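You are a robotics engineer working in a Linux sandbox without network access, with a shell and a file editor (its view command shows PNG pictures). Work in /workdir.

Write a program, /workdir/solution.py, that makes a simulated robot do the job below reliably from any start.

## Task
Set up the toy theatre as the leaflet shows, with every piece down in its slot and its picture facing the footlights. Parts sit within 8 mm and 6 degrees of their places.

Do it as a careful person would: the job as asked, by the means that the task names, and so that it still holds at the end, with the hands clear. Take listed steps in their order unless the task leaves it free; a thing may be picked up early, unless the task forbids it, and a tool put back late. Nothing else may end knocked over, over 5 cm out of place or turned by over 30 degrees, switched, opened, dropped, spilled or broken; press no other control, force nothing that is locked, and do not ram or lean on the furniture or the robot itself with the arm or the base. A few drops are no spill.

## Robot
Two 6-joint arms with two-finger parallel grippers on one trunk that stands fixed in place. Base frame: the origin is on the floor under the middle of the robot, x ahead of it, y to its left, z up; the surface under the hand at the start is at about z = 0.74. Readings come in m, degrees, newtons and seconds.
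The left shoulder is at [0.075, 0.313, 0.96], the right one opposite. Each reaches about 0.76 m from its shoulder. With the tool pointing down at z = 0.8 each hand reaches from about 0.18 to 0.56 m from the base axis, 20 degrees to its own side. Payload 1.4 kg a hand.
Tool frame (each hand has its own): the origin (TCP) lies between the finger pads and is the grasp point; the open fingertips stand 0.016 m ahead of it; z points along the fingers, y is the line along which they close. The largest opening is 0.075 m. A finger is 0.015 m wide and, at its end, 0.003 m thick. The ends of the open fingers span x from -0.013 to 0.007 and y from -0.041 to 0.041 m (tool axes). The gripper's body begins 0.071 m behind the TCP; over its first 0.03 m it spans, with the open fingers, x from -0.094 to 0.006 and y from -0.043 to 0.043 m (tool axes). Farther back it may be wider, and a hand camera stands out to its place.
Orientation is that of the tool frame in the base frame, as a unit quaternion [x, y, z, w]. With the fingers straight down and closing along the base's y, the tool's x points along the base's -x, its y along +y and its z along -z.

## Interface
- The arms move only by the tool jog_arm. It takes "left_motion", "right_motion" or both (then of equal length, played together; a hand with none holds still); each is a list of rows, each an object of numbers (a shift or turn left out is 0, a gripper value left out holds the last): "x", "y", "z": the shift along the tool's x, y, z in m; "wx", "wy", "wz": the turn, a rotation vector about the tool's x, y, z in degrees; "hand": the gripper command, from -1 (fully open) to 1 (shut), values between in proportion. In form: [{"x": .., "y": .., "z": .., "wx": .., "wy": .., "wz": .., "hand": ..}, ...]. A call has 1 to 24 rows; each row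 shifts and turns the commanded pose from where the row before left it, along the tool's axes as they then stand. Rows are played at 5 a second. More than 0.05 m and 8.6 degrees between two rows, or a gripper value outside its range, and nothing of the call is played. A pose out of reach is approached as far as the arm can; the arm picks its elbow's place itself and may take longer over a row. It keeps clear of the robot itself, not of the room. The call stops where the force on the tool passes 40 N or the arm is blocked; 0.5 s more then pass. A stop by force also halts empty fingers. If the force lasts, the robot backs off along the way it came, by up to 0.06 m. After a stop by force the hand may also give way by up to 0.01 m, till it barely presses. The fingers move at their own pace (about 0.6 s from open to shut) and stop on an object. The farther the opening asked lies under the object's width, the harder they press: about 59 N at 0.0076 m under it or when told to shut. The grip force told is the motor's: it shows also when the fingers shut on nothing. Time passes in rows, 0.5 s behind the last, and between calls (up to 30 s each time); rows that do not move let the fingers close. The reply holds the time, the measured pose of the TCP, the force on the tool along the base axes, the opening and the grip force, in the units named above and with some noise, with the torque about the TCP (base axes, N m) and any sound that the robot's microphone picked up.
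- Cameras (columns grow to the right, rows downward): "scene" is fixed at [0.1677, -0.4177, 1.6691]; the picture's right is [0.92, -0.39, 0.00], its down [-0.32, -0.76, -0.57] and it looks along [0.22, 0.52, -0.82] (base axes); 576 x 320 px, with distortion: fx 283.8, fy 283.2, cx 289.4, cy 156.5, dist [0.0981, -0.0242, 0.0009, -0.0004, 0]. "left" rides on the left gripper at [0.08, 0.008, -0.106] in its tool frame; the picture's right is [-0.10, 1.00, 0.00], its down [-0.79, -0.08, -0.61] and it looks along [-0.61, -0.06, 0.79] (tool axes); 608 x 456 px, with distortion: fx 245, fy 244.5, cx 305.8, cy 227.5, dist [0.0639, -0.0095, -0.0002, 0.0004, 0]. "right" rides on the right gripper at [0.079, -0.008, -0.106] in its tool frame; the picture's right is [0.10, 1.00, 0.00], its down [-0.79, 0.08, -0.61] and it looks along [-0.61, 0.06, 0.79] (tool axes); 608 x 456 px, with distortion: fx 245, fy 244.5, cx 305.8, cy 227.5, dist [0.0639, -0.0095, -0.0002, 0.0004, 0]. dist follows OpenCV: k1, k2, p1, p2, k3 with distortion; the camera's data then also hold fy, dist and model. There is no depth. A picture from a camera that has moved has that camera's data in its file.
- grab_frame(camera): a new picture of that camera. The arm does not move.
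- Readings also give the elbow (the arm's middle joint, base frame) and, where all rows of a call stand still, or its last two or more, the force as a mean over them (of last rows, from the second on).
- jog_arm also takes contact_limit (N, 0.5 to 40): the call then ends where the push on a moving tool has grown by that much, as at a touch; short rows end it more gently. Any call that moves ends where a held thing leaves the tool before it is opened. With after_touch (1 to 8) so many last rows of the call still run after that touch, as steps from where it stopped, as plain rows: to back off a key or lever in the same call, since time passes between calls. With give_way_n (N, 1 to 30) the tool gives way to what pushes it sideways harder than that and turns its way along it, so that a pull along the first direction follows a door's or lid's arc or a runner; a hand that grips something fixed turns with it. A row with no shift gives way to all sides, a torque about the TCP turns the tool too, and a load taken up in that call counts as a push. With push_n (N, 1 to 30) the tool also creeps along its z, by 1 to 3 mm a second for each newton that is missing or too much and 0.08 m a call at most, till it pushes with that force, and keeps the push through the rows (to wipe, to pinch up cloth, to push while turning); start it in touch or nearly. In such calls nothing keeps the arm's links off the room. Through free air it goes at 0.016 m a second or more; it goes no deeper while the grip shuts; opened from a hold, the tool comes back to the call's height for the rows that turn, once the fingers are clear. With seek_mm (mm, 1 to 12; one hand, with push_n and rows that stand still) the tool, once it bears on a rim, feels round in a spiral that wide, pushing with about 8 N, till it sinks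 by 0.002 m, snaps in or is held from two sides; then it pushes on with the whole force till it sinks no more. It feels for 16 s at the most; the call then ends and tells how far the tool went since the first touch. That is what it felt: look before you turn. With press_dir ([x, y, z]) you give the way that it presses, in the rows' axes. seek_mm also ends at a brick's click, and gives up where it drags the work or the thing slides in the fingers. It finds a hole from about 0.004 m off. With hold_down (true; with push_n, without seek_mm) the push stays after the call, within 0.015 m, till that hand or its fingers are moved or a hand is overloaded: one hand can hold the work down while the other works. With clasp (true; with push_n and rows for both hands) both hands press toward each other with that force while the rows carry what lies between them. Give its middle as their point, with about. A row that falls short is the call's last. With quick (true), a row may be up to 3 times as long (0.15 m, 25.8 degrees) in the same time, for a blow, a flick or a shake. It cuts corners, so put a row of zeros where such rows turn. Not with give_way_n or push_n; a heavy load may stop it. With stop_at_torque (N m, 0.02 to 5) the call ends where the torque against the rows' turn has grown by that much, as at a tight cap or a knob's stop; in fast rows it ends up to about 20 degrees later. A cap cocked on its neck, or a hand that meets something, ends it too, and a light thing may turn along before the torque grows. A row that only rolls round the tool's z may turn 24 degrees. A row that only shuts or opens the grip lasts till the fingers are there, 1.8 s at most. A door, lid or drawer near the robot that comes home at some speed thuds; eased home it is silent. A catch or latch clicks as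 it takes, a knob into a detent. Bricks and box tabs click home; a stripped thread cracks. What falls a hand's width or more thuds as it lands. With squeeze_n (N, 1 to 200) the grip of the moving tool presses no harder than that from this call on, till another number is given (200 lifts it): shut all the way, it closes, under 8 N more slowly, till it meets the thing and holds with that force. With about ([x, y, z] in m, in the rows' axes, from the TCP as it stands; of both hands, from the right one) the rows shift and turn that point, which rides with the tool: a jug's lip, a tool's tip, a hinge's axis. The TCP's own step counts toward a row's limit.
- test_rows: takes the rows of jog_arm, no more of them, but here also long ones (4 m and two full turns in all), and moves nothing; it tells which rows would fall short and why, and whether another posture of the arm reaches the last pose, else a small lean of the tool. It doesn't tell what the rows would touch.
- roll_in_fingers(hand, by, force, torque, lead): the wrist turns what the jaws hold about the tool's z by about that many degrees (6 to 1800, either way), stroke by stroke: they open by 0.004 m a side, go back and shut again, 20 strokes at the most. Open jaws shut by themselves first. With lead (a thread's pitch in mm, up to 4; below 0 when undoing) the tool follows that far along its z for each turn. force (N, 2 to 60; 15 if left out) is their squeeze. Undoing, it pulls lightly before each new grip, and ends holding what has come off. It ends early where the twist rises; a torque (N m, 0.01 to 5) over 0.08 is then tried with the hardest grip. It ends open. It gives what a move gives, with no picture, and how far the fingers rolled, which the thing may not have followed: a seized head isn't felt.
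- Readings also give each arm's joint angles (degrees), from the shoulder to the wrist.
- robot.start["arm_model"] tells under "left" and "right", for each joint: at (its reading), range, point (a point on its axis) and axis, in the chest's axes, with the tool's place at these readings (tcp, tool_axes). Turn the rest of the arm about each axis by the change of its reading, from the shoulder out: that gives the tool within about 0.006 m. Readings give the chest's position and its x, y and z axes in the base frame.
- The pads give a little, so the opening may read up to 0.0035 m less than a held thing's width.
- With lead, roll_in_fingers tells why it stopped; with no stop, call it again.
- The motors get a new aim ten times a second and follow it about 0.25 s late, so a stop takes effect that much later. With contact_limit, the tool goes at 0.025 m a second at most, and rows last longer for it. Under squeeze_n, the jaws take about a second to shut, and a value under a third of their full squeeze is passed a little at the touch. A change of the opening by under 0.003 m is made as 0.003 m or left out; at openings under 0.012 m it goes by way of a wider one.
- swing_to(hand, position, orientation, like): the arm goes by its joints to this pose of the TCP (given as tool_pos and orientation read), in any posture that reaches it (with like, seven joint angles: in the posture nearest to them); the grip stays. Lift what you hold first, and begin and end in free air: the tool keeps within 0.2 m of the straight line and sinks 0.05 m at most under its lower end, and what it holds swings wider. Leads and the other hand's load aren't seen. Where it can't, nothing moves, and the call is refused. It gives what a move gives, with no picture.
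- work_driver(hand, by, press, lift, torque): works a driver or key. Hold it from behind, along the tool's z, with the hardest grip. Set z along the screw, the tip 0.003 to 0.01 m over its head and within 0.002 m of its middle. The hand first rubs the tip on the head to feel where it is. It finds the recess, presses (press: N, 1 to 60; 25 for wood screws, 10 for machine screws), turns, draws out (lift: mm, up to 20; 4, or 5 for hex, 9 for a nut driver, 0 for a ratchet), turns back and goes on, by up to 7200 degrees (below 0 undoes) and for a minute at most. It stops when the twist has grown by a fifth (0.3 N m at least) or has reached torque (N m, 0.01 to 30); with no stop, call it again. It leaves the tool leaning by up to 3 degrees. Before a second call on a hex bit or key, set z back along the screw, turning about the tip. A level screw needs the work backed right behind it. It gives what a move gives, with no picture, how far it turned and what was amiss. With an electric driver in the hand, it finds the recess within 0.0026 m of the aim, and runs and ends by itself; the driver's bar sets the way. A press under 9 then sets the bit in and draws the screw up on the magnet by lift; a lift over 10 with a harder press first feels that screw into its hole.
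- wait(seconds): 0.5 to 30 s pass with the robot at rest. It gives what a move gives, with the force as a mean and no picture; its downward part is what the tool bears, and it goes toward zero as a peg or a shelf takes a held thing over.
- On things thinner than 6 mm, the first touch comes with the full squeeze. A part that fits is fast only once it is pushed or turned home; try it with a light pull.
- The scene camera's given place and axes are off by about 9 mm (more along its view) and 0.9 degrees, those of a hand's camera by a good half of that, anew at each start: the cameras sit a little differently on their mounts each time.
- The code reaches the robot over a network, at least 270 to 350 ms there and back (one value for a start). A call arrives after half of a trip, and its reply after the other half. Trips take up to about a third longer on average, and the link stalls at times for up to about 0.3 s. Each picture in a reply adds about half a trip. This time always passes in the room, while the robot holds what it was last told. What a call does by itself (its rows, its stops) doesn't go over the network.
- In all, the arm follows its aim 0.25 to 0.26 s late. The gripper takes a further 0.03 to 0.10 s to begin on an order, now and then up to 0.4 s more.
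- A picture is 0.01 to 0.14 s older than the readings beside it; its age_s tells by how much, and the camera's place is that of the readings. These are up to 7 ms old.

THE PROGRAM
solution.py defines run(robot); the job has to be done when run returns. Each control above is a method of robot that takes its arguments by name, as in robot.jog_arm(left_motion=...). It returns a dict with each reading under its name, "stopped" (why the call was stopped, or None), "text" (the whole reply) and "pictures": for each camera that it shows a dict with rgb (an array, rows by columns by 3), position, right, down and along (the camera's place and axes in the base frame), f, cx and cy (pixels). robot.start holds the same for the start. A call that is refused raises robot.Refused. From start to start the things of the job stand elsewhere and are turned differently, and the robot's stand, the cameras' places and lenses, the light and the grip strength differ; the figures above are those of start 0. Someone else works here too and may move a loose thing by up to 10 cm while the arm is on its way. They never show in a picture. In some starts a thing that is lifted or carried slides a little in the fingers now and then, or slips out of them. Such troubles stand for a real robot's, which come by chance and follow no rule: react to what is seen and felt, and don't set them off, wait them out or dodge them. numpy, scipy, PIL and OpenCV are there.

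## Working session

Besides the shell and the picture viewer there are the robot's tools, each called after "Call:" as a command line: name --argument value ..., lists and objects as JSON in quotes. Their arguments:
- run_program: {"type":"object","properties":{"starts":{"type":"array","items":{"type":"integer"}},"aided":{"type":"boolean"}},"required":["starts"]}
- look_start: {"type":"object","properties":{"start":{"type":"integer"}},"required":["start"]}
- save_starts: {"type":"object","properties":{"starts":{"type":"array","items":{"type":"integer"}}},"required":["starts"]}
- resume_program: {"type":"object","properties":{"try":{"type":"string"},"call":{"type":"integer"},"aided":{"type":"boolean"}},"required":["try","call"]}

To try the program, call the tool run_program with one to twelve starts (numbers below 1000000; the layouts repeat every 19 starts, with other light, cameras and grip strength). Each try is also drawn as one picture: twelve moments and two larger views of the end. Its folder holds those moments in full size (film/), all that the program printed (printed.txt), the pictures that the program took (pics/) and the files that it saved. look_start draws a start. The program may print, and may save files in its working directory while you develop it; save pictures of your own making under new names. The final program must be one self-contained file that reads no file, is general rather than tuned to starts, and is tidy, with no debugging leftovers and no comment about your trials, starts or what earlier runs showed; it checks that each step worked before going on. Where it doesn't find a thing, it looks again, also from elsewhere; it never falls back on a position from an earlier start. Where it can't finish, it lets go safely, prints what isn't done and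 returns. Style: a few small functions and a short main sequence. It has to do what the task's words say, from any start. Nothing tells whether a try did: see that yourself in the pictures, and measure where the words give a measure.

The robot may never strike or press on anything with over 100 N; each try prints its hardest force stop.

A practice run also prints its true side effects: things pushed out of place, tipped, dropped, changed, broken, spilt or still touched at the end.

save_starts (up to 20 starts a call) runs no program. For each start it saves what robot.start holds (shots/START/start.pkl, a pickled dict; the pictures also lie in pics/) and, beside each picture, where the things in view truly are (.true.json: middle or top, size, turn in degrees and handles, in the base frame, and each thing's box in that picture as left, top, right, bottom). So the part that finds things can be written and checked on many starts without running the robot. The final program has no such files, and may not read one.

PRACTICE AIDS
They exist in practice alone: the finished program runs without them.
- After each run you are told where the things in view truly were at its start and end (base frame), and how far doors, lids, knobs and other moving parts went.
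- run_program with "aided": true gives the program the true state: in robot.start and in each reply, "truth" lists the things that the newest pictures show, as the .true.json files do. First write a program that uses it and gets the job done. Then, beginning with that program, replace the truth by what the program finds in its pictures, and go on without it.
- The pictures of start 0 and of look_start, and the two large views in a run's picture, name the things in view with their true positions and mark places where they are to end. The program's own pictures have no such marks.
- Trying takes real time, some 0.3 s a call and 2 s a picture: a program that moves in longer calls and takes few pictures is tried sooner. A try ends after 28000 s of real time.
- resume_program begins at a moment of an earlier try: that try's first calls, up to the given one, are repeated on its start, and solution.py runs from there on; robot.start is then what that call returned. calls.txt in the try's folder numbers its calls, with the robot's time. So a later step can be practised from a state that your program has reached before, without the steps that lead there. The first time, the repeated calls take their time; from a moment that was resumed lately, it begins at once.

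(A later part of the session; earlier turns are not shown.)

```bash
cd /workdir && cat src/60_paths.py src/70_looking.py
```

```text
# ---------------------------------------------------------------- free ways

MARGIN = 0.025


def shifted(poses, shift):
    out = np.array(poses)
    out[..., :3, 3] += shift
    return out


class NoWay(Trouble):
    """No free way was found."""


def gap_between(balls, other_balls):
    return (cdist(balls[0].reshape(-1, 3), other_balls[0]) - balls[1][:, None] - other_balls[1]).min()


class Space:
    """How far an arm, with what it holds, stays from everything else."""

    def __init__(self, arm, other=None, gap=None, without=None, also=None):
        """`also` is a second posture of the other arm to keep clear of. A thing that is left out isn't carried either."""
        self.arm, self.gap, self.extra, self.others = arm, arm.gap if gap is None else gap, None, None
        if arm.load and arm.load is not without:
            points, radii = arm.load.shape.balls()
            self.extra = carried(arm.load.local, points), radii
        self.solids = [(thing.shape, thing.pose()) for thing in arm.scene.things.values() if thing not in (without, arm.load)] + [STAND, POLE]
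        if other:
            centres, radii = Space(other).balls(np.array([other.q] if also is None else [other.q, also]))
            self.others = centres.reshape(-1, 3), np.tile(radii, len(centres))
            self.screen = other.balls(other.q if also is None else also)

    def balls(self, q):
        centres, radii = self.arm.balls(q, self.gap)
        if self.extra is None:
            return centres, radii
        poses = self.arm.pose(q)
        held = self.extra[0] @ np.swapaxes(poses[:, :3, :3], 1, 2) + poses[:, None, :3, 3]
        return np.concatenate([centres, held], 1), np.r_[radii, self.extra[1]]

    def gaps(self, q, cap=MARGIN * 1.6):
        """For each posture and ball, its distance from the nearest obstacle, up to a cap."""
        centres, radii = self.balls(np.atleast_2d(q))
        points, sizes = centres.reshape(-1, 3), np.tile(radii, len(centres))
        low, high = self.arm.scene.table.room()
        gaps = np.minimum(np.minimum(points - low, high - points).min(1) - sizes, cap)
        for shape, pose in self.solids:
            local = (points - pose[:3, 3]) @ pose[:3, :3]
            near = np.flatnonzero(np.maximum(shape.low - local, local - shape.high).max(1) < sizes + cap)
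            gaps[near] = np.minimum(gaps[near], shape.distance(local[near]) - sizes[near])
        if self.others is not None:
            near = np.flatnonzero(np.maximum(self.others[0].min(0) - points, points - self.others[0].max(0)).max(1) < sizes + cap + 0.05)
            gaps[near] = np.minimum(gaps[near], (cdist(points[near], self.others[0]) - self.others[1]).min(1) - sizes[near])
        gaps = gaps.reshape(len(centres), -1)
        hand = len(hand_balls(0))
        tips = np.r_[np.arange(0, hand, 5), hand - 1, np.arange(hand + LINK_BALLS, len(radii), 2)]
        links = hand + np.arange(3, LINK_BALLS)
        own = norm(centres[:, tips, None] - centres[:, None, links]) - radii[links] - radii[tips, None]
        gaps[:, tips] = np.minimum(gaps[:, tips], own.min(2) + 0.01)
        return gaps

    def clearance(self, q):
        q = np.atleast_2d(q)
        return np.concatenate([self.gaps(q[i:i + 400]).min(1) for i in range(0, len(q), 400)] or [[]])


LEVERS = np.array([0.5, 0.5, 0.45, 0.35, 0.25, 0.2])


def between(a, b, step=0.012):
    count = int(norm((b - a) * LEVERS) / step) + 1
    return a + (b - a) * (np.arange(1, count + 1) / count)[:, None]


def way_out(space, q):
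    """Small steps from a tight place into the open, always away from what is nearest."""
    arm, path = space.arm, [q]
    gaps = space.gaps(q)[0]
    for _ in range(45):
        if gaps.min() >= MARGIN:
            break
        shifts = 0.008 * unit(np.vstack([UP, -arm.pose(path[-1])[:3, 2], RNG.standard_normal((50, 3)) + 0.5 * UP]))
        tries = np.vstack([arm.reach(shifted(np.tile(arm.pose(path[-1]), (len(shifts), 1, 1)), shifts)),
                           path[-1] + 0.01 * unit(RNG.standard_normal((30, 6))) / LEVERS])
        tries = tries[(arm.room(tries) > min(2 * DEG, arm.room(path[-1]))) & (norm((tries - path[-1]) * LEVERS) < 0.05)]
        if not len(tries):
            break
        options = space.gaps(tries)
        crowding = (np.maximum(1.4 * MARGIN - np.vstack([options, gaps]), 0) ** 3).sum(1)
        crowding[:-1][options.min(1) < gaps.min() - 0.5 * MM] = np.inf
        best = np.argmin(crowding)
        if best == len(tries):
            break
        path.append(tries[best])
        gaps = options[best]
    return path, gaps.min()


def connect(space, start, goal, margin, rounds=250):
    """Grows two random trees of postures until they meet."""
    def grow(tree, target):
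        nearest = int(np.argmin(norm((np.array([q for q, _ in tree]) - target) * LEVERS)))
        steps = between(tree[nearest][0], target, 0.02)
        count = int(np.argmin(np.r_[(space.clearance(steps) >= margin) & (joint_room(steps) >= room), False]))
        for q in steps[:count][::-5][::-1]:
            tree.append((q, nearest))
            nearest = len(tree) - 1
        return count == len(steps), nearest

    def trace(tree, index):
        return [] if index is None else trace(tree, tree[index][1]) + [tree[index][0]]

    trees, target = ([(start, None)], [(goal, None)]), start
    room = min(0, joint_room(start), joint_room(goal))
    for turn in range(rounds):
        one, other = trees[turn % 2], trees[1 - turn % 2]
        mine = grow(one, target)[1]
        met, theirs = grow(other, one[mine][0])
        if met:
            path = trace(one, mine) + trace(other, theirs)[::-1]
            return path[::-1] if turn % 2 else path
        middle = start + (goal - start) * RNG.uniform() + np.array([0, -15, -10, 0, 0, 0]) * DEG
        target = np.clip(middle + RNG.standard_normal(6) * RNG.uniform(8, 45) * DEG, JOINT_LOW + 5 * DEG, JOINT_HIGH - 5 * DEG)
    return None


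def find_path(space, start, goal):
    """Closely spaced postures from start to goal that keep as far from things as the two ends allow."""
    (leave, left), (arrive, arrived) = way_out(space, start), way_out(space, goal)
    for margin in (min(0.9 * MARGIN, left, arrived) - MM, min(0.5 * MARGIN, left, arrived) - 2 * MM):
        middle = connect(space, leave[-1], arrive[-1], max(margin, 3 * MM))
        if middle:
            break
    else:
        raise NoWay(f'no free way for the {space.arm.side} arm')
    ends = [(q, clear - MM) for q, clear in zip((start, goal), space.clearance([start, goal]))]
    corners = leave + middle + arrive[::-1]
    path, at = [], 0
    while at < len(corners) - 1:
        for ahead in np.unique(np.geomspace(1, len(corners) - 1 - at, 12).round().astype(int))[::-1] + at:
            steps = between(corners[at], corners[ahead], 0.008)
            need = np.min([clear + 0.15 * norm((steps - q) * LEVERS) for q, clear in ends] + [np.full(len(steps), margin)], 0)
            if ahead == at + 1 or ((space.clearance(steps) >= need) & (joint_room(steps) >= min(0, joint_room(start)))).all():
                break
        path, at = path + list(steps), ahead


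def kept_low(space, path):
    """Straightens stretches of a path at random, so that the load goes no higher than it has to."""
    def heights(q):
        return (arm.pose(q) @ arm.load.local)[:, 2] @ np.r_[arm.load.shape.middle, 1] - TABLE_Z

    def steps(q):
        return norm(np.diff(q, axis=0) * LEVERS)

    def bulge(values):
        return RNG.choice([0.2, 0.5, 1]) * (values - np.linspace(values[0], values[-1], len(values)))

    arm, path, clear = space.arm, path.copy(), space.clearance(path)
    for turn in range(3 * len(path) * (len(path) > 4)):
        stretch = slice(*np.sort(RNG.choice(len(path), 2, replace=False)) + [0, 1])
        old = path[stretch]
        new = old - bulge(old) if turn % 2 else arm.reach(shifted(arm.pose(old), -bulge(heights(old))[:, None] * UP))
        gain = steps(old) @ heights(old)[1:] - steps(new) @ heights(new)[1:]
        if gain > 1e-4 and steps(new).max() < 0.015 and (arm.room(new) >= np.minimum(arm.room(old), 4 * DEG) - 1e-6).all():
            gaps = space.clearance(new)
            if (gaps >= np.minimum(clear[stretch], 1.3 * MARGIN) - 1e-6).all():
                path[stretch], clear[stretch] = new, gaps
    return path


def travel(arm, other, goal):
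    """Takes an arm to a posture by a free way; the more slowly the nearer it passes things, and gently with a load."""
    space = Space(arm, other)
    path = find_path(space, arm.q, goal)
    if arm.load:
        path = kept_low(space, path)
    pace = np.clip(1.2 * space.clearance(path), 0.012, 0.03 if arm.load else 0.045)
    pace = np.min([np.roll(pace, k) for k in range(-3, 4)], 0)
    pace[-3:] = np.minimum(pace[-3:], 0.02)
    time = np.r_[0, np.cumsum(norm(np.diff(np.vstack([arm.q, path]), axis=0) * LEVERS) / pace)]
    rows = np.linspace(0, time[-1], int(time[-1]) + 2)[1:]
    arm.follow(np.array([np.interp(rows, time, np.r_[arm.q[j], path[:, j]]) for j in range(6)]).T)



# ---------------------------------------------------------------- looking

IN_SLOT = spread([0.5, 0.3, 0.3], [0.8, 0.3, 0.4])
LEVEL = spread(0.3, 0.05)
LIKELY = {'stage': (0.43, 0.05, np.arange(0, 360, 20)), 'left holder': (0.42, 0.39, np.arange(-130, -49, 20)),
          'right holder': (0.42, -0.3, np.arange(-130, -49, 20)), 'leaflet': (0.66, 0.03, [-105, -90, -75])}
NUDGES = sliding(0, 0), sliding(8, 4)
SLIPS = [spread([shift, 0, shift], [0, turn, 0]) for shift, turn in ((0.7, 0.8), (4, 6), (8, 18))]
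BULB_HEIGHTS = {TABLE_Z: LAMP.PEG + LAMP.BULB, **{TABLE_Z - BOARDS[name].back: LAMP.BULB for name in ('stage', *HOLDERS)}}
BARE = UNPAINTED + [INK['oak_side'], INK['hole']]


def calibrate_mount(arm, view):
    """Finds where a hand's camera sits from where it sees the open fingers."""
    outlines = finger_outlines(arm.gap)
    lines = along_lines(np.vstack([x[:-1] for x in outlines]), np.vstack([x[1:] for x in outlines]), 0.7 * MM)
    fingers = SimpleNamespace(shape=SimpleNamespace(edges=lambda eye: lines), pose=arm.link.pose, twists=arm.link.twists)
    fit = best_fit(view, [fingers], count=3, kind=FingerEdges)
    if fit and fit.share > 0.5:
        arm.scene.accept(fit.error, fit.covariance)
    return bool(fit and fit.share > 0.5)


def put_loose(scene, name, pose):
    """Puts a thing at a pose of its own. A holder that is new comes with its pieces."""
    new = name not in scene.things
    thing = scene.place(name, SHAPES[name], None, pose, LEVEL)
    for piece_name, piece in CUTOUTS.items():
        if new and piece.stock[0] == name:
            scene.place(piece_name, piece.shape, thing, standing(*piece.stock[1:]), IN_SLOT)
    return thing


def search(view, name, poses, deviation, least, tries=5000):
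    """Searches a view for a loose thing around each of some poses. Keeps the result only if it is convincing."""
    scene = view.frame.scene
    before, best = scene.state(), None
    for pose in poses:
        thing = put_loose(scene, name, pose)
        thing.doubt(deviation, rigid(carried(pose, thing.shape.middle)))
        fit = best_fit(view, scene.with_riders(thing), tries, count=2)
        if fit and (best is None or fit.merit > best[0].merit):
            best = fit, pose
    found = best is not None and best[0].share > 0.68 and best[0].merit > least
    if found:
        put_loose(scene, name, best[1])
        view.accept(best[0])
    else:
        scene.restore(before)
    return found


def search_board(view, name):
    """Searches for a board around where it was last seen, or where such boards stand."""
    board = view.frame.scene.things.get(name)
    if board:
        (x, y, _), right = board.pose()[:3, 3], board.pose()[:3, 0]
        turns = np.arctan2(right[1], right[0]) / DEG + np.arange(-30, 31, 15)
    else:
        x, y, turns = LIKELY[name]
    return search(view, name, [board_pose(name, x, y, turn * DEG) for turn in turns], sliding(65, 7), 22 if name == 'leaflet' else 36)


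def ground_level(scene, points):
    """The height of the table, or of the board, under each point."""
    level = np.full(points.shape[:-1], TABLE_Z)
    for board in (scene.things[name] for name in ('stage', *HOLDERS) if name in scene.things):
        over = (np.abs(carried(inverse(board.pose()), points)[..., :2]) < board.shape.high[:2]).all(-1)
        level[over] = TABLE_Z - board.shape.back
    return level


def on_level(eye, rays, z):
    return eye + rays * ((z - eye[2]) / np.minimum(rays[..., 2], -1e-6))[..., None]


def over_ground(scene, points, height):
    return np.c_[points[:, :2], ground_level(scene, points) + height]


def pale_blobs(view):
    """Pale blobs where bare wood should show. For each radius in pixels: their spots, contrasts and the depths of that wood."""
    pale = view.tones @ np.float32([0.25, -1, -0.35])
    for radius in (2.2, 3.2, 4.7, 7, 10):
        core = cv2.GaussianBlur(pale, (0, 0), 0.4 * radius)
        blob = core - cv2.GaussianBlur(pale, (0, 0), 1.5 * radius)
        spots = np.argwhere((blob > 0.06) & (blob == cv2.dilate(blob, np.ones((5, 5)))) & (view.clear > 0))[:, ::-1].astype(float)
        if len(spots):
            around = spots[:, None] + 2.1 * radius * RING
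            contrast = pick(core, spots)[:, 0] - np.percentile(pick(core, around), 75, axis=1)
            depth, inks = view.frame.scene.cast(view.frame.pose()[:3, 3], view.rays(np.concatenate([spots[:, None], around], 1)))
            bare = np.isin(inks, BARE).reshape(len(spots), -1)
            good = bare[:, 0] & (bare.mean(1) > 0.6) & view.shows(around).all(1) & (contrast > 0.13)
            yield radius, spots[good], contrast[good], depth.reshape(bare.shape)[good, 0]


def bulbs(view):
    """What may be bulbs in a view, the plainest first: their contrast, and their place if the footlight stands upright."""
    camera, found = view.frame.pose(), []
    for (radius, spots, contrast, behind), (level, height) in product(pale_blobs(view), BULB_HEIGHTS.items()):
        places = on_level(camera[:3, 3], view.rays(spots), level + height)
        depth = carried(inverse(camera), places)[:, 2].clip(0.01)
        size = view.focal[0] * LAMP.BULB_RADIUS / depth / radius
        good = (size > 0.7) & (size < 1.55) & (depth < behind) & (ground_level(view.frame.scene, places) >= level)
        found += zip(contrast[good], places[good])
    return sorted(found, key=lambda pair: -pair[0])


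def search_lamp(view, name, places):
    """Fits a footlight, standing or lying, to one of the bulbs that a view shows."""
    eye, poses = view.frame.pose()[:3, 3], []
    for place in places:
        level = min(BULB_HEIGHTS, key=lambda level: abs(level + BULB_HEIGHTS[level] - place[2]))
        lying = on_level(eye, place - eye, level + LAMP.RADIUS)
        poses += [rigid(place, (np.pi / 2, 0, 0))] + [rigid(lying, (0, 0, turn * DEG)) for turn in range(0, 360, 20)]
    return search(view, name, [pose @ rigid((0, -LAMP.BULB, 0)) for pose in poses], sliding(1.5, 8), 8.5, 300)


def viewpoint(space, points, facings, distance):
    """How well a hand's camera can see the points, from one of the ways they face, and the free posture from which it does."""
    def worth(cameras):
        offsets = points - cameras[:, None, :3, 3]
        local = offsets @ cameras[:, :3, :3]
        flat = local[..., :2] / np.maximum(local[..., 2:], 0.001)
        inside = np.clip(8 * np.minimum(0.95 - np.abs(flat[..., 0]), 0.33 - np.abs(flat[..., 1] + 0.5)), 0, 1)
        square = (np.clip(-unit(offsets) @ unit(facings).T, 0, 0.75) / 0.75 * norm(facings)).max(-1)
        return inside * square * np.minimum(distance / norm(offsets), 1), offsets

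    arm, facings, count = space.arm, np.atleast_2d(facings), 30000
    back = unit(facings[RNG.integers(len(facings), size=count)] + 0.7 * RNG.standard_normal((count, 3)) + 0.4 * UP)
    aims = points.mean(0) + (points[RNG.integers(len(points), size=count)] - points.mean(0)) * RNG.uniform(size=(count, 1))
    right = unit(np.cross(back, RNG.standard_normal((count, 3))))
    cameras = np.tile(np.eye(4), (count, 1, 1))
    cameras[:, :3] = np.stack([right, np.cross(right, back), -back, aims + back * distance * RNG.uniform(0.9, 2, (count, 1))], -1)
    postures = np.vstack([arm.q, arm.reach(cameras @ rigid(turn=(-27 * DEG, 0, 0)) @ inverse(arm.camera.local))])
    postures = postures[arm.room(postures) > 6 * DEG][:2500]
    worths, offsets = worth(arm.pose(postures) @ arm.camera.local)
    effort = 1 - 0.12 * norm((postures - arm.q) * LEVERS)
    ranked = np.argsort(-worths.mean(1) * effort)[:1500]
    free = (space.clearance(postures[ranked]) > 1.2 * MARGIN) & (space.balls(postures[ranked])[0][..., 2].min(1) > TABLE_Z + 0.07)
    best = 0, arm.q
    for i in ranked[free]:
        if worths[i].mean() * effort[i] <= best[0]:
            break
        eye, rays = points[0] - offsets[i, 0], offsets[i]
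        seen = worths[i] * (arm.scene.cast(eye, rays)[0] > 0.93) * ~behind_balls(eye, rays, *space.screen)
        best = max(best, (seen.mean() * effort[i], postures[i]), key=lambda option: option[0])
    return best


def behind_balls(eye, rays, centres, radii):
    along = np.clip(rays @ (centres - eye).T / (rays * rays).sum(1)[:, None], 0, 1)
    return (norm(eye + along[..., None] * rays[:, None] - centres) < radii).any(1)


class Workshop:
    """The robot, and all that is known of its surroundings."""

    def __init__(self, robot):
        self.robot, self.scene = robot, Scene()
        self.things, self.table = self.scene.things, self.scene.table
        self.lost, self.homes, self.last_places = set(BOARDS), {}, {}
        self.bulbs, self.seen = [], np.zeros(len(Table.GRID), bool)
        self.arms = {side: Arm(robot, self.scene, side) for side in SIDES}
        self.mast = Frame(self.scene, None, np.eye(4), np.zeros(6))
        self.overhead = Frame(self.scene, self.mast, np.eye(4), spread([5, 5, 10], 0.6))

    def other(self, arm):
        return next(other for other in self.arms.values() if other is not arm)

    def holding(self, thing):
        return next((arm for arm in self.arms.values() if arm.load is thing), None)

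    def watcher(self, arm):
        """The arm whose camera measures this arm's load: a cutout is seen edge on from the hand that holds it."""
        return arm if arm.load.shape is LAMP else self.other(arm)

    def view(self, camera, picture=None):
        picture = picture or self.robot.grab_frame(camera=camera)['pictures'][camera]
        arm = self.arms.get(camera)
        if arm:
            arm.link.went_to(joint_angles(camera, camera_pose(picture) @ inverse(camera_mount(camera))))
            view = View(picture, arm.camera)
            arm.calibrated = arm.calibrated or (arm.load is None and calibrate_mount(arm, view))
            view.cover_fingers(arm.gap)
        else:
            self.mast.local = camera_pose(picture)
            view = View(picture, self.overhead)
        for other in self.arms.values():
            if other is not arm:
                view.cover(*other.balls())
        return view

    def look(self, camera, picture=None):
        """Takes a picture and learns from it. The view that is returned tells how well each thing matched."""
        view = self.view(camera, picture)
        free = [thing for thing in self.things.values() if thing.parent is None]
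        weights = [Edges(view, self.scene.with_riders(thing)).weights.sum() for thing in free]
        for weight, thing in sorted(zip(weights, free), key=lambda pair: (pair[1].name == 'leaflet', -pair[0])):
            if thing.name == 'leaflet':
                thing.doubt(spread(2, 0.4))
            if weight > 10 and thing.name not in self.lost:
                self.match_loose(view, thing, weight)
        for name in BOARDS:
            if name in self.lost and search_board(view, name):
                self.found(self.things[name])
        for arm in self.arms.values():
            if arm.load and (camera in (self.watcher(arm).side, self.other(arm).side) or camera == arm.side and arm.gap > 0.01):
                self.match_load(view, arm)
        self.table.learn(view)
        if any(name not in self.things for name in LAMPS):
            self.bulbs += bulbs(view)
            self.seen |= view.in_sight(over_ground(self.scene, Table.GRID, 0.012), 0.5)
        return view

    def match_loose(self, view, thing, weight):
        """A board that should be in plain sight and isn't, though no fallen cutout can be hiding it, has been moved."""
        fit = best_match(view, thing, rigid(thing.pose()[:3, 3]), NUDGES[:1 + (weight > 20)], 0.7)
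        if fit:
            view.judge(fit, 0.6)
            if thing.name in BOARDS and weight > 70 and fit.share < 0.45 and all(name in self.things for name in CUTOUTS):
                self.lost.add(thing.name)

    def match_load(self, view, arm):
        fit = best_match(view, arm.load, arm.pose(), SLIPS, 0.8)
        if fit and fit.edges.weights.sum() > (6 if arm.load.shape is LAMP else 25):
            view.judge(fit, 0.55)

    def unseen(self):
        """The free spots that no picture has shown closely enough to find a footlight there."""
        spots = over_ground(self.scene, Table.GRID, 0.012)
        taken = np.any([thing.shape.distance(carried(inverse(thing.pose()), spots)) < 0.012 for thing in self.things.values()], 0)
        return spots[self.table.within_reach() & ~self.seen & ~taken]

    def found(self, board):
        """A board's home is where it was first seen, or where someone else has put it since."""
        self.lost.remove(board.name)
        if board.name not in self.homes or norm(board.pose()[:3, 3] - self.homes[board.name][:3, 3]) > 0.05:
            self.homes[board.name] = board.pose()

    def lose(self, thing):
        if thing.name in BOARDS:
            self.lost.add(thing.name)
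        else:
            del self.things[thing.name]
            self.last_places[thing.name] = place = carried(thing.pose(), thing.shape.middle)
            self.bulbs, self.seen[:] = [(1, over_ground(self.scene, place[None], LAMP.BULB)[0])], False

    def recover(self):
        """After trouble: a hand that is shut on nothing has lost its load."""
        for arm in self.arms.values():
            if arm.load:
                arm.jog([{}], may_stop=True)
                if arm.gap < 2 * MM:
                    self.lose(arm.load)
                    arm.load = None

    def go(self, arm, q):
        """Takes an arm to a posture. The other one, if it is in the way, makes room first."""
        other = self.other(arm)
        if not other.load and gap_between(Space(arm).balls(q[None]), other.balls()) < 1.2 * MARGIN:
            self.rest(other, q)
        try:
            travel(arm, other, q)
        except NoWay:
            if other.load:
                raise
            self.rest(other, q)
            travel(arm, other, q)

    def rest(self, arm, others_goal=None):
        """Parks an arm high up on its own side."""
        other = self.other(arm)
        space = Space(arm, other, also=others_goal)
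        options = np.array([[SIDES[arm.side] * swing, lift, 100, 70, 0, 0] for lift in (-12, -25) for swing in (25, 45, 5, -20)]) * DEG
        travel(arm, other, options[np.argmax(np.minimum(space.clearance(options), 1.5 * MARGIN))])

    def free_arms(self):
        return [arm for arm in self.arms.values() if arm.load is None]

    def watch(self, arms, points, facings, distance, others_goal=None):
        """Takes the hand that can see some points best to where it does, and looks."""
        options = [(*viewpoint(Space(arm, self.other(arm), also=others_goal), points, facings, distance), arm) for arm in arms]
        _, q, arm = max(options, key=lambda option: option[0])
        if np.abs(q - arm.q).max() > DEG:
            travel(arm, self.other(arm), q)
        return self.look(arm.side)
```

```bash
cd /workdir && cat oracle.py truthlib.py dev.py tmp/g2.py
```

```text
"""Planning test: kinematic robot, true poses instead of pictures."""
import os; os.environ['OMP_NUM_THREADS']=os.environ['OPENBLAS_NUM_THREADS']='1'
import truthlib, sys, os, shutil, pickle, json, build, numpy as np
from types import SimpleNamespace
class Refused(Exception): pass
def go(S):
    s=S%100; d=f'/workdir/tmp/or{S}'; shutil.rmtree(d,ignore_errors=True); os.makedirs(d); os.chdir(d)
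    C={}; exec(compile(build.source(),'core.py','exec'),C); g=SimpleNamespace(**C)
    start=pickle.load(open(f'/workdir/shots/{s}/start.pkl','rb'))
    things={}
    for c in ('scene','left','right'):
        for x in json.load(open(f'/workdir/shots/{s}/pics/000_{c}.true.json'))['things']: things[x['name'],tuple(x['centre'])]=x
    shops=[]
    class Mock:
        def __init__(m):
            m.Refused=Refused; m.start=start; m.r=dict(start); m.t=0
            m.T={c:g.tool_pose(c,g.read_posture(c,start)) for c in g.SIDES}
        def jog_arm(m,**k):
            for c in m.T:
                for row in k.get(c+'_motion',[]):
                    v=lambda n:row.get(n,0); m.t+=.2
                    m.T[c]=m.T[c]@g.rigid((v('x'),v('y'),v('z')),np.radians([v('wx'),v('wy'),v('wz')]))
                    if 'hand' in row: m.r[c+'_finger_gap']=max(W[0]-.001,(1-row['hand'])*.0375)
                q=np.degrees(g.joint_angles(c,m.T[c])); sg=g.SIDES[c]
                m.r[c+'_joint angles']=[-sg*q[0],q[1],0,q[2],q[3],90+sg*q[4],-sg*q[5]]; m.r[c+'_tool_pos']=m.T[c][:3,3]
            m.t+=1; m.r.update(time_s=m.t,pictures={},text='',stopped=None); return dict(m.r)
    W=[0]; NOTE=[]
    _grasp=C['grasp']
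    def grasp(shop,arm,part,index,*a): W[0]=part.widths[index]; return _grasp(shop,arm,part,index,*a)
    C['grasp']=grasp
    g.Servo.lead=lambda self,ways:0*ways
    real_look=g.Workshop.look
    def look(shop,camera,picture=None):
        if picture is not None:
            real_look(shop,camera,picture)
            if camera=='right':
                truthlib.lamps(g,shop,s)
                if S>=100: NOTE.append(truthlib.disturb(g,shop,S))
        v=SimpleNamespace(shares={t:1. for t in shop.things.values()})
        if camera!='scene' and picture is None:
            arm=shop.arms[camera]; eye=(arm.pose()@arm.camera.local)
        return v
    g.Workshop.look=look
    _vp=C['viewpoint']
    def vp(*a):
        w,q=_vp(*a); C['say'](f'  viewpoint {a[0].arm.side} worth {w:.2f} . .'); return w,q
    C['viewpoint']=vp
    exec(compile(open('/workdir/dev.py').read(),'dev.py','exec'),C)
    import io,contextlib
    o=io.StringIO()
    with contextlib.redirect_stdout(o): C['run'](Mock())
    L=open('dev.txt').read().splitlines()
    ev=[' '.join(l.split()[2:]) for l in L if any(k in l for k in ('HAND_OVER','SLIDE','LAY_DOWN'))]
    ins=[' '.join(l.split()[3:]) for l in L if 'INSERT' in l]; ev+=['REST '+a for a,b in zip(ins,ins[1:]) if a.split()[1]==b.split()[1]]
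    vw=[l.split()[-3] for l in L if 'viewpoint' in l]
    return f'== {S} {NOTE}: '+' | '.join(ev)+'\n   '+'\n   '.join(dict.fromkeys(o.getvalue().strip().splitlines()))[-900:]
if __name__=='__main__':
    from multiprocessing import Pool
    with Pool(2,maxtasksperchild=1) as P:
        for r in P.imap(go,list(map(int,sys.argv[1:])) or range(19)): print(r,flush=True)
"""A workshop filled from the truth of a saved start (planning tests)."""
import pickle, json, numpy as np
from types import SimpleNamespace
def things_of(s):
    T={}
    for c in ('scene','left','right'):
        for x in json.load(open(f'/workdir/shots/{s}/pics/000_{c}.true.json'))['things']: T[x['name'],tuple(x['centre'])]=x
    return list(T.values())
def fill(g,shop,s,lamp_turn=0):
    T=things_of(s)
    for x in T:
        name={'theatre stage':'stage','scenery holder':'left holder' if x['centre'][1]>0 else 'right holder'}.get(x['name'])
        if name: shop.found(g.put_loose(shop.scene,name,g.board_pose(name,*x['centre'][:2],x['yaw']*g.DEG)))
    lamps(g,shop,s,lamp_turn)
def lamps(g,shop,s,lamp_turn=0):
    T=things_of(s)
    L=[x for x in T if 'foot' in x['name']]
    if len(L)<2: L.append(dict(centre=[.485,.381,.76]))
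    for n,x in zip(g.LAMPS,L):
        c=x['centre']
        g.put_loose(shop.scene,n,g.rigid((c[0],c[1],g.TABLE_Z+g.LAMP.PEG),(np.pi/2,0,0)) if c[2]>.757 else g.rigid(c,(0,0,(x['yaw']+lamp_turn)*g.DEG))@g.rigid((0,-.006,0)))
def shop_for(g,s,**k):
    start=pickle.load(open(f'/workdir/shots/{s}/start.pkl','rb'))
    shop=g.Workshop(SimpleNamespace(start=start))
    for c in ('scene','left','right'): shop.look(c,start['pictures'][c])
    leaflet=shop.things['leaflet'].pose() if 'leaflet' in shop.things else None
    shop=g.Workshop(SimpleNamespace(start=start)); fill(g,shop,s,**k)
    if leaflet is not None: shop.found(g.put_loose(shop.scene,'leaflet',leaflet))
    return shop

def disturb(g,shop,seed,names=None):
    """Someone moves a board (seed 1xx, 2xx, 3xx) or a lamp (4xx...) by up to 10 cm."""
    r=np.random.default_rng(seed); names=names or (['left holder','right holder','stage']+list(g.LAMPS))[seed//100-1:seed//100]
    t=shop.things[r.choice(names)]; old=t.local
    for _ in range(300):
        a=r.uniform(0,2*np.pi); d=r.uniform(.05,.1); turn=r.uniform(-20,20)
        t.local=g.rigid(old[:3,3]+d*np.array([np.cos(a),np.sin(a),0]),(0,0,turn*g.DEG))@g.rigid(-old[:3,3])@old
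        moving=shop.scene.with_riders(t)
        P=g.carried(t.pose(),t.shape.balls()[0] if t.shape is g.LAMP else t.shape.edges(None)[0][::5])
        if g.gap_around(shop,P,moving)>(.012 if t.shape is g.LAMP else .004) and shop.table.beyond(P).max()<-.01 and all(t.shape.distance(g.carried(g.inverse(t.pose()),o.pose()[:3,3]))>.012 for o in shop.things.values() if o not in moving):
            if t.name in shop.homes: shop.homes[t.name]=t.pose()
            return t.name,np.round(t.pose()[:2,3]-old[:2,3],3).tolist(),round(turn)
    t.local=old
import pickle, time as _time, os, traceback, builtins
np.set_printoptions(linewidth=200, suppress=True, precision=2)
class Recorder:
    def __init__(self, robot):
        self.robot, self.start, self.Refused, self.log, self.t = robot, robot.start, robot.Refused, [('start', {}, self.strip(robot.start))], 0
    def strip(self, r):
        return dict(r, pictures={c: {k: v for k, v in p.items() if k != 'rgb'} for c, p in r.get('pictures', {}).items()})
    def __getattr__(self, name):
        def call(**kw):
            try: r = getattr(self.robot, name)(**kw)
            except self.robot.Refused as e:
                self.log.append((name, kw, dict(refused=str(e)))); raise
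            self.log.append((name, kw, self.strip(r))); self.t = r.get('time_s', self.t)
            odd = [l for l in r.get('text', '').splitlines() if not l.startswith(('time_s', 'left_', 'right_', 'chest', 'left joints', 'right joints', 'stops so far', 'picture', 'taken', 'head pan'))]
            if odd: say('!!', ' | '.join(odd)[:400])
            return r
        return call
    def save(self): pickle.dump(self.log, open('log.pkl', 'wb')); pickle.dump((_SNAPS, _MOVES), open('snaps.pkl', 'wb'))
def overlay(view, name):
    im = cv2.resize(np.uint8(np.clip(view.rgb * (0.7 + 0.3 * view.clear[..., None]), 0, 255)), None, fx=1.5, fy=1.5, interpolation=cv2.INTER_CUBIC)
    for f in view.__dict__.get('fits', []):
        for s, g in zip(view.project(f.edges.points()), f.good):
            cv2.circle(im, (int((s[0] + .5) * 24 - 8), int((s[1] + .5) * 24 - 8)), 10, (0, 255, 0) if g else (255, 0, 255), -1, cv2.LINE_AA, 4)
    cv2.imwrite(name, im[..., ::-1], [cv2.IMWRITE_JPEG_QUALITY, 85])
_accept = View.accept
def _logged_accept(self, fit):
    self.__dict__.setdefault('fits', []).append(fit); _accept(self, fit)
View.accept = _logged_accept
_look = Workshop.look
class _Pickler(pickle.Pickler):
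    def persistent_id(self, x):
        if isinstance(x, Recorder): return 'robot'
        if isinstance(x, (Shape, Lamp)): return next(n for n, s in SHAPES.items() if s is x)
        if isinstance(x, type) and x.__name__ in ('Workshop', 'Scene', 'Frame', 'Linkage', 'Arm', 'Servo', 'Table'): return 'class ' + x.__name__
        if isinstance(x, dict) and x.get("pictures") and any("rgb" in p for p in x["pictures"].values()): return ('reading', Recorder.strip(None, x))
def snapshot(shop, name):
    import io, zlib
    f = io.BytesIO(); _Pickler(f).dump(shop); _SNAPS[name] = zlib.compress(f.getvalue(), 1)
_SNAPS = {}
def _logged_look(self, camera, *a, **k):
    snapshot(self, (len(self.robot.log) - (1 if a else 0), camera))
    view = _look(self, camera, *a, **k); n = len(self.robot.log) - 1
    loads = {a.load for a in self.arms.values()}
    say(f'look {camera}', ' '.join(f'{m.name[:7]}:{f:.2f}' for m, f in view.shares.items() if m.parent is None or m in loads or f < .65), 'LOST' * bool(self.lost), *self.lost,
        *[f'grip{mmdeg(twist_between(_GRIP[0], inverse(t.local)))}' for t in loads if t and _GRIP], *[f'seat{where(self)}' for t in loads if t and _PART])
    if hasattr(view, 'rgb'): overlay(view, f'v{n:03d}_{camera}.jpg')
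    return view
Workshop.look = _logged_look
_REC, _GRIP, _PART = [], [], []
def where(shop):
    part, board, place = _PART; return mmdeg(twist_between(board.pose() @ place, shop.things[part.name].pose()))
def say(*a):
    r = _REC[0]
    with open('dev.txt', 'a') as f: builtins.print(f'[{len(r.log) - 1} {r.t:.0f}s]', *a, file=f)
def print(*a):
    say('PRINT', *a); builtins.print(f'[{len(_REC[0].log) - 1}]', *a)
def mmdeg(t): return np.round(t / spread(1, 1), 1)
def _brief(x):
    if isinstance(x, Arm): return x.side
    if isinstance(x, (Part, Frame)): return x.name
    if isinstance(x, np.ndarray) and x.shape == (4, 4): return f'{np.round(x[:3, 3] * 1000)}'
    if isinstance(x, np.ndarray) and x.shape == (2,): return f'{np.round(x * 1000, 1)}'
    if isinstance(x, tuple): return '(' + ' '.join(map(_brief, x)) + ')'
    if isinstance(x, (float, np.floating)): return f'{x:.3g}'
    if isinstance(x, (str, int, np.integer, bool, np.bool_)): return str(x)
    return '-' if x is None else ''
def _trace(name, result=False):
    f = globals()[name]
    def g(*a, **k):
        if name == 'insert': _PART[:] = a[2:5]
        if name in ('take', 'hand_over', 'lay_down'): _PART[:] = []
        if name == 'hold': _GRIP[:] = [a[2]]
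        if name == 'grasp': G = a[2].grips[a[3]]; say('  grip', np.round(G[:3, 3] * 1000), 'z', G[:3, 2], 'y', G[:3, 1])
        if not result: say(name.upper(), *map(_brief, a))
        t = _time.process_time(); out = f(*a, **k)
        if name == 'grasp': say('  got', mmdeg(twist_between(G, out)), 'gap', a[1].gap)
        if result and (out is not None or name != 'better_place'): say(' ', name, *map(_brief, a), '->', _brief(out), f'cpu {_time.process_time() - t:.1f}')
        return out
    globals()[name] = g
for _n in ('take', 'hand_over', 'lay_down', 'insert', 'slide', 'find_lamp', 'find_cutout', 'finish', 'grasp', 'hold', 'check_slot'): _trace(_n)
for _n in ('first_grip', 'better_place', 'search_lamp', 'off_place', 'likely_pose'): _trace(_n, True)
_line = Arm.line
def _logged_line(self, goals, *a, **k):
    _line(self, goals, *a, **k); e = np.reshape(goals, (-1, 4, 4))[-1]
    say('  line', self.side, 'miss', np.round((self.pose()[:3, 3] - e[:3, 3]) * 1000, 1), mmdeg(twist_between(e, self.pose()))[3:], 'F', self.reading.get(self.side + '_force'))
Arm.line = _logged_line
_follow, _MOVES = Arm.follow, []
def _logged_follow(self, postures, free=True, **k):
    m = dict(side=self.side, q0=self.q, aim0=self.aim, postures=np.array(postures), free=free, servo=self.servo.values.copy(), load=self.load and self.load.name)
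    _follow(self, postures, free, **k); _MOVES.append(dict(m, n=len(self.robot.log) - 1, q=self.q, aim=self.aim))
Arm.follow = _logged_follow
def recorded(body):
    def run(robot):
        rec = Recorder(robot); _REC[:] = [rec]; t = _time.time()
        try: body(rec)
        except Exception: say(traceback.format_exc()); builtins.print(traceback.format_exc()[-900:])
        rec.save(); builtins.print('calls', len(rec.log), 'robot', round(rec.t), 'real', round(_time.time() - t), 'cpu', round(_time.process_time()))
    return run
run = recorded(run)
import sys; sys.path.insert(0,'/workdir')
import core, numpy as np, cv2, time
np.set_printoptions(precision=2,suppress=True,linewidth=200)
from core import *
from runlib import Run
R=Run('/workdir/tmp/or7'); print([k for k in R.snaps if 95<k[0]<112])
shop,cam,pic=R.shop([k for k in R.snaps if k[0]>=104][0][0],vars(core))
part=Part('castle',CUTOUTS['castle'].seat); t=shop.things['castle']; print(t.local)
seating=costs_at(shop,part,shop.things['stage'].pose()@part.seat); taking=costs_at(shop,part,t.pose())
def show(n,c):
    for a in (0,1):
        o=[i for i in np.argsort(c[a]+part.faults)[:400] if np.isfinite(c[a,i])]
        print(n,a,len(o),[(int(np.round(np.degrees(np.arctan2(part.grips[i,0,2],-part.grips[i,1,2])))),int(part.grips[i,2,1]),round(float(c[a,i]),1)) for i in o[:8]])
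show('seat',seating); show('take',taking); print((seating+taking).min())
for b,p,l,r in by_rests(shop,part,seating): print(b.name,p[:3,3]*1000,p[0,0],l.min(1),r,l[0,235])
print(len(part.grips),[ (n,len(Part(n,(0,0)).grips)) for n in CUTOUTS])
```

```bash
cd /workdir && cat src/84_fallen* src/85_finding* && cat runlib.py
```

```text
# ---------------------------------------------------------------- where a fallen cutout may lie

class Backdrop:
    """A view, set against what the known things alone would look like: for each ink and spot, how much that speaks for the ink."""
    STEP, SCATTER, TOP_LIGHT = 2, np.float32([0.15, 0.04, 0.06]), np.float32([0.12, -0.02, -0.02])

    def __init__(self, view):
        self.view, self.back = view, inverse(view.frame.pose())
        spots = np.stack(np.meshgrid(*(np.arange(0, size, self.STEP) for size in view.size)), -1)
        self.depth, ink = (x.reshape(spots.shape[:2]) for x in view.frame.scene.cast(view.frame.pose()[:3, 3], view.rays(spots)))
        seen = cv2.GaussianBlur(view.tones, (0, 0), 1)[::self.STEP, ::self.STEP]
        clear = view.shows(spots) & (ink != INK['unknown']) & (ink != INK['paper'])
        inks = tones(PALETTE) + np.median((seen - tones(PALETTE)[ink])[clear], 0) if clear.any() else tones(PALETTE)
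        grounds = inks.copy()
        for kind in np.flatnonzero(np.bincount(ink[clear]) > 1000):
            grounds[kind] = np.median(seen[clear & (ink == kind)], 0)
        unlike_ground = cv2.erode(self.unlike(seen, grounds[ink]), np.ones((3, 3)))
        inks += self.TOP_LIGHT
        inks[INK['ply']] = grounds[INK['pine']]
        self.favour = np.array([np.maximum(unlike_ground - self.unlike(seen, tone, 1 if kind in UNPAINTED else 2.2), -1.5) * clear
                                for kind, tone in enumerate(inks)])

    def unlike(self, seen, tone, leeway=1):
        return np.log(leeway + np.minimum((((seen - tone) / self.SCATTER / leeway) ** 2).sum(-1), 40))

    def evidence(self, poses, points, inks):
        """How much the view speaks for a cutout at each pose, given points of it and the inks of its picture there."""
        poses = self.back @ poses
        local = np.float32(points @ np.swapaxes(poses[:, :3, :3], 1, 2) + poses[:, None, :3, 3])
        column, row = np.moveaxis(np.clip(self.view.project(local), 0, self.view.size - 1).astype(np.int32) // self.STEP, -1, 0)
        facing = -(unit(poses[:, :3, 3]) * poses[:, :3, 2]).sum(1)
        favour = self.favour[np.where(facing[:, None] > 0, inks, INK['ply']), row, column]
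        return (favour * (local[..., 2] > 0.03) * (local[..., 2] < self.depth[row, column] + 0.01)).mean(1) * np.sqrt(np.abs(facing))


def on_ground(scene, shape, poses):
    """The poses, raised or lowered till the shape touches the table or a board."""
    points, radii = shape.balls()
    points = points @ np.swapaxes(poses[:, :3, :3], 1, 2) + poses[:, None, :3, 3]
    return shifted(poses, (ground_level(scene, points) + radii - points[..., 2]).max(1)[:, None] * UP)


def settle(thing):
    """A cutout that lies touches the ground wherever it is close to it."""
    points, radii = thing.shape.balls()
    points = carried(thing.pose(), points)
    gaps = points[:, 2] - radii - ground_level(thing.scene, points)
    touching = np.abs(gaps) < 3.5 * MM
    if touching.any() and abs(thing.pose()[2, 2]) > 0.7:
        thing.scene.know(np.array([carried_twists(thing.twists(), point)[2] for point in points[touching]]), -gaps[touching], 1.5 * MM)


def likely_pose(shop, part, backdrops):
    """The pose of a lost cutout that explains the pictures best: lying, leaning or standing in a slot."""
    def evidence(poses):
        middles = poses[:, :3, :3] @ shape.middle + poses[:, :3, 3]
        beyond = np.maximum(shop.table.beyond(middles), 0)
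        prior = -0.5 * norm(middles - shop.last_places[part.name]) - 3 * (middles[:, 2] - TABLE_Z) - 30 * beyond
        return prior + sum(np.concatenate([one.evidence(some, points, inks) for some in np.array_split(poses, len(poses) // 5000 + 1)]) for one in backdrops)

    def varied(poses, shift, turn):
        turns = Rotation.from_rotvec(RNG.standard_normal((len(poses), 3)) * turn).as_matrix()
        out = poses @ rigid(shape.middle)
        out[:, :3, :3] = turns @ out[:, :3, :3]
        return on_ground(shop.scene, shape, shifted(out, RNG.standard_normal((len(poses), 3)) * shift) @ rigid(-shape.middle))

    shape, count = part.shape, 60000
    points = RNG.permutation(spots_near_outline(shape, 0.002, -1, -0.002))[:120]
    inks = shape.read(shape.picture, points)
    flat = np.array([rigid(turn=(0, 0, turn * DEG)) @ rigid(turn=(flip, 0, 0)) @ rigid(-shape.middle) for turn in range(360) for flip in (0, np.pi)])
    poses = shifted(flat[RNG.integers(len(flat), size=count)], RNG.choice(Table.GRID[shop.table.within_reach()], count))
    poses = varied(poses, 0.01, RNG.choice([0, 0, 15, 45], (count, 1)) * DEG * [1, 1, 0])
    poses = poses[np.argsort(-evidence(poses))[:300]]
    scores = evidence(poses)
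    for size in np.geomspace(1, 0.1, 30):
        tries = varied(np.repeat(poses, 8, 0), 0.015 * size, size * DEG * np.where(RNG.uniform(size=(8 * len(poses), 1)) < 0.5, [0, 0, 20], 15))
        options = np.c_[scores, evidence(tries).reshape(-1, 8)]
        poses = np.concatenate([poses[:, None], tries.reshape(-1, 8, 4, 4)], 1)[np.arange(len(poses)), options.argmax(1)]
        order = np.argsort(-options.max(1))[:max(20, int(0.9 * len(poses)))]
        poses, scores = poses[order], options.max(1)[order]
    poses = np.array([poses[0]] + [shop.things[name].pose() @ place for name, place in part.slots])
    return poses[np.argmax(evidence(poses))]


# ---------------------------------------------------------------- finding things

AROUND = unit(np.array([(np.cos(turn), np.sin(turn), 1.1) for turn in np.arange(6) * np.pi / 3]))


def survey(shop):
    """Looks over the table with both hands. The turns of the wrists also show how the arms stand off their readings."""
    for arm in shop.arms.values():
        for swing, roll in SIDES[arm.side] * np.array([(-45, -60), (-10, -80), (15, 30)]):
            shop.go(arm, np.array([swing, -8, 95, 80, 0, roll]) * DEG)
            shop.look(arm.side)
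        shop.rest(arm)


def find_boards(shop):
    """Makes sure that it is known where the stage and the holders stand."""
    for attempt in range(3):
        if shop.lost - {'leaflet'}:
            shop.look('scene')
        for name in sorted(shop.lost - {'leaflet'}):
            if name in shop.lost:
                last = shop.things[name].pose()[:2, 3] if name in shop.things else LIKELY[name][:2]
                shop.watch(shop.free_arms(), np.r_[last, 0.8] + RNG.uniform(-0.15, 0.15, (20, 3)) * [1, 1, 0], AROUND[3 - attempt], 0.35)
    if shop.lost - {'leaflet'}:
        raise Trouble(f'not found: {", ".join(shop.lost)}')


def from_above():
    return UP + RNG.uniform(-0.5, 0.5, 3) * [1, 1, 0]


def find_lamp(shop, part):
    """Takes a close look at whatever may be a bulb, and then at the parts of the table that no picture has shown."""
    def beyond(candidates, place, radius):
        return [(contrast, other) for contrast, other in candidates if norm(other[:2] - place[:2]) > radius]

    known = [shop.things[other].pose()[:3, 3] for other in LAMPS if other in shop.things]
    visited = list(known)
    for _ in range(20):
        for place in visited:
            shop.bulbs = beyond(shop.bulbs, place, 0.035)
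        contrast, place = max(shop.bulbs, key=lambda bulb: bulb[0], default=(0, None))
        unseen = shop.unseen()
        if contrast > 0.25 or (contrast and len(unseen) < 10):
            view = shop.watch(shop.free_arms(), place + np.array([[0, 0, 0], [0, 0, -0.015]]), from_above(), 0.17)
            if search_lamp(view, part.name, [bulb for _, bulb in bulbs(view) if norm(bulb - place) < 0.06][:4]):
                return
            visited.append(place)
        elif len(unseen):
            shop.watch(shop.free_arms(), RNG.permutation(unseen)[:40], AROUND, 0.35)
            shop.seen |= len(shop.unseen()) >= len(unseen)
        else:
            shop.seen[:], visited = False, list(known)
    raise Trouble(f'the {part.name} was not found')


def find_cutout(shop, part):
    """Looks at where the pictures so far put a lost cutout, till one of them shows its edges there."""
    for arm in shop.free_arms():
        shop.rest(arm)
    backdrops = [Backdrop(shop.look('scene'))]
    pose = likely_pose(shop, part, backdrops)
    for _ in range(8):
        facings = [from_above()] if abs(pose[2, 2]) > 0.7 else [pose[:3, 2], -0.6 * pose[:3, 2]]
        view = shop.watch(shop.free_arms(), carried(pose, part.outline), facings, 0.2 + 0.3 * norm(part.shape.high))
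        backdrops.append(Backdrop(view))
        pose = likely_pose(shop, part, backdrops)
        if search(view, part.name, [pose], spread([6, 6, 3], 4), 15):
            return settle(shop.things[part.name])
    raise Trouble(f'the {part.name} was not found')


def examine(shop, arm, part, pose, others_goal=None):
    """Looks closely at a part that is, or will be, at a pose; at its picture if that can be seen."""
    normal = pose[:3, 2]
    facings = unit(AROUND - 0.4 * UP) if part.is_lamp else np.array([normal, -0.6 * normal])
    return shop.watch([arm], carried(pose, part.outline), facings, 0.15 + 0.3 * norm(part.shape.high), others_goal)


def confirm(shop, view, thing):
    """A thing that a view should show, and doesn't, counts as lost. A board that is out of the view is checked from above."""
    root = thing.parent if isinstance(thing.parent, Frame) else thing
    if shop.holding(root):
        if view.shares.get(root, 1) < 0.55:
            raise Trouble(f'the {root.name} is not seen in the hand')
    elif (shop.look('scene') if root.name in BOARDS and root not in view.shares else view).shares.get(root, root.name not in BOARDS) < 0.6:
        shop.lose(root)
        raise Trouble(f'the {root.name} is not seen where it was')
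"""Loads a run: logged replies with pictures, and snapshots of the workshop before each look."""
import os, pickle, glob, cv2, io, zlib
class Run:
    def __init__(s, path, snaps=None):
        s.path=os.path.abspath(path) if '/' in path else glob.glob(f'/workdir/runs/{path}*')[0]; s.L=pickle.load(open(s.path+'/log.pkl','rb'))
        files=sorted(glob.glob(s.path+'/pics/*.png'),key=lambda f:int(f.split('/')[-1].split('_')[0]))
        s.files={(0,c):f'{s.path}/pics/000_{c}.png' for c in ('scene','left','right')}
        s.files.update(zip([(i,c) for i,x in enumerate(s.L) if i for c in x[2].get('pictures',{})],files[3:]))
        f=snaps or s.path+'/snaps.pkl'
        if os.path.exists(f): s.snaps,s.moves=pickle.load(open(f,'rb'))
    def reply(s,i):
        r=dict(s.L[i][2]); r['pictures']={c:dict(p,rgb=cv2.imread(s.files[i,c])[...,::-1].copy()) for c,p in r.get('pictures',{}).items()}; return r
    def shop(s,i,C,camera=None):
        """The workshop before look i, with the classes of namespace C; and camera, picture."""
        camera=camera or next(c for n,c in s.snaps if n==i)
        class U(pickle.Unpickler):
            def persistent_load(u,p):
                if p=='robot': return None
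                if isinstance(p,tuple): return p[1]
                return C[p[6:]] if p.startswith('class ') else C['SHAPES'][p]
        shop=U(io.BytesIO(zlib.decompress(s.snaps[i,camera]))).load()
        if not hasattr(shop,'table'):
            import numpy as np
            shop.table=shop.scene.table=C['Table'](); shop.seen=np.zeros(len(shop.table.GRID),bool); del shop.__dict__['unseen']
            for a in shop.arms.values(): a.setbacks=0
        return shop,camera,s.reply(i).get('pictures',{}).get(camera)
```

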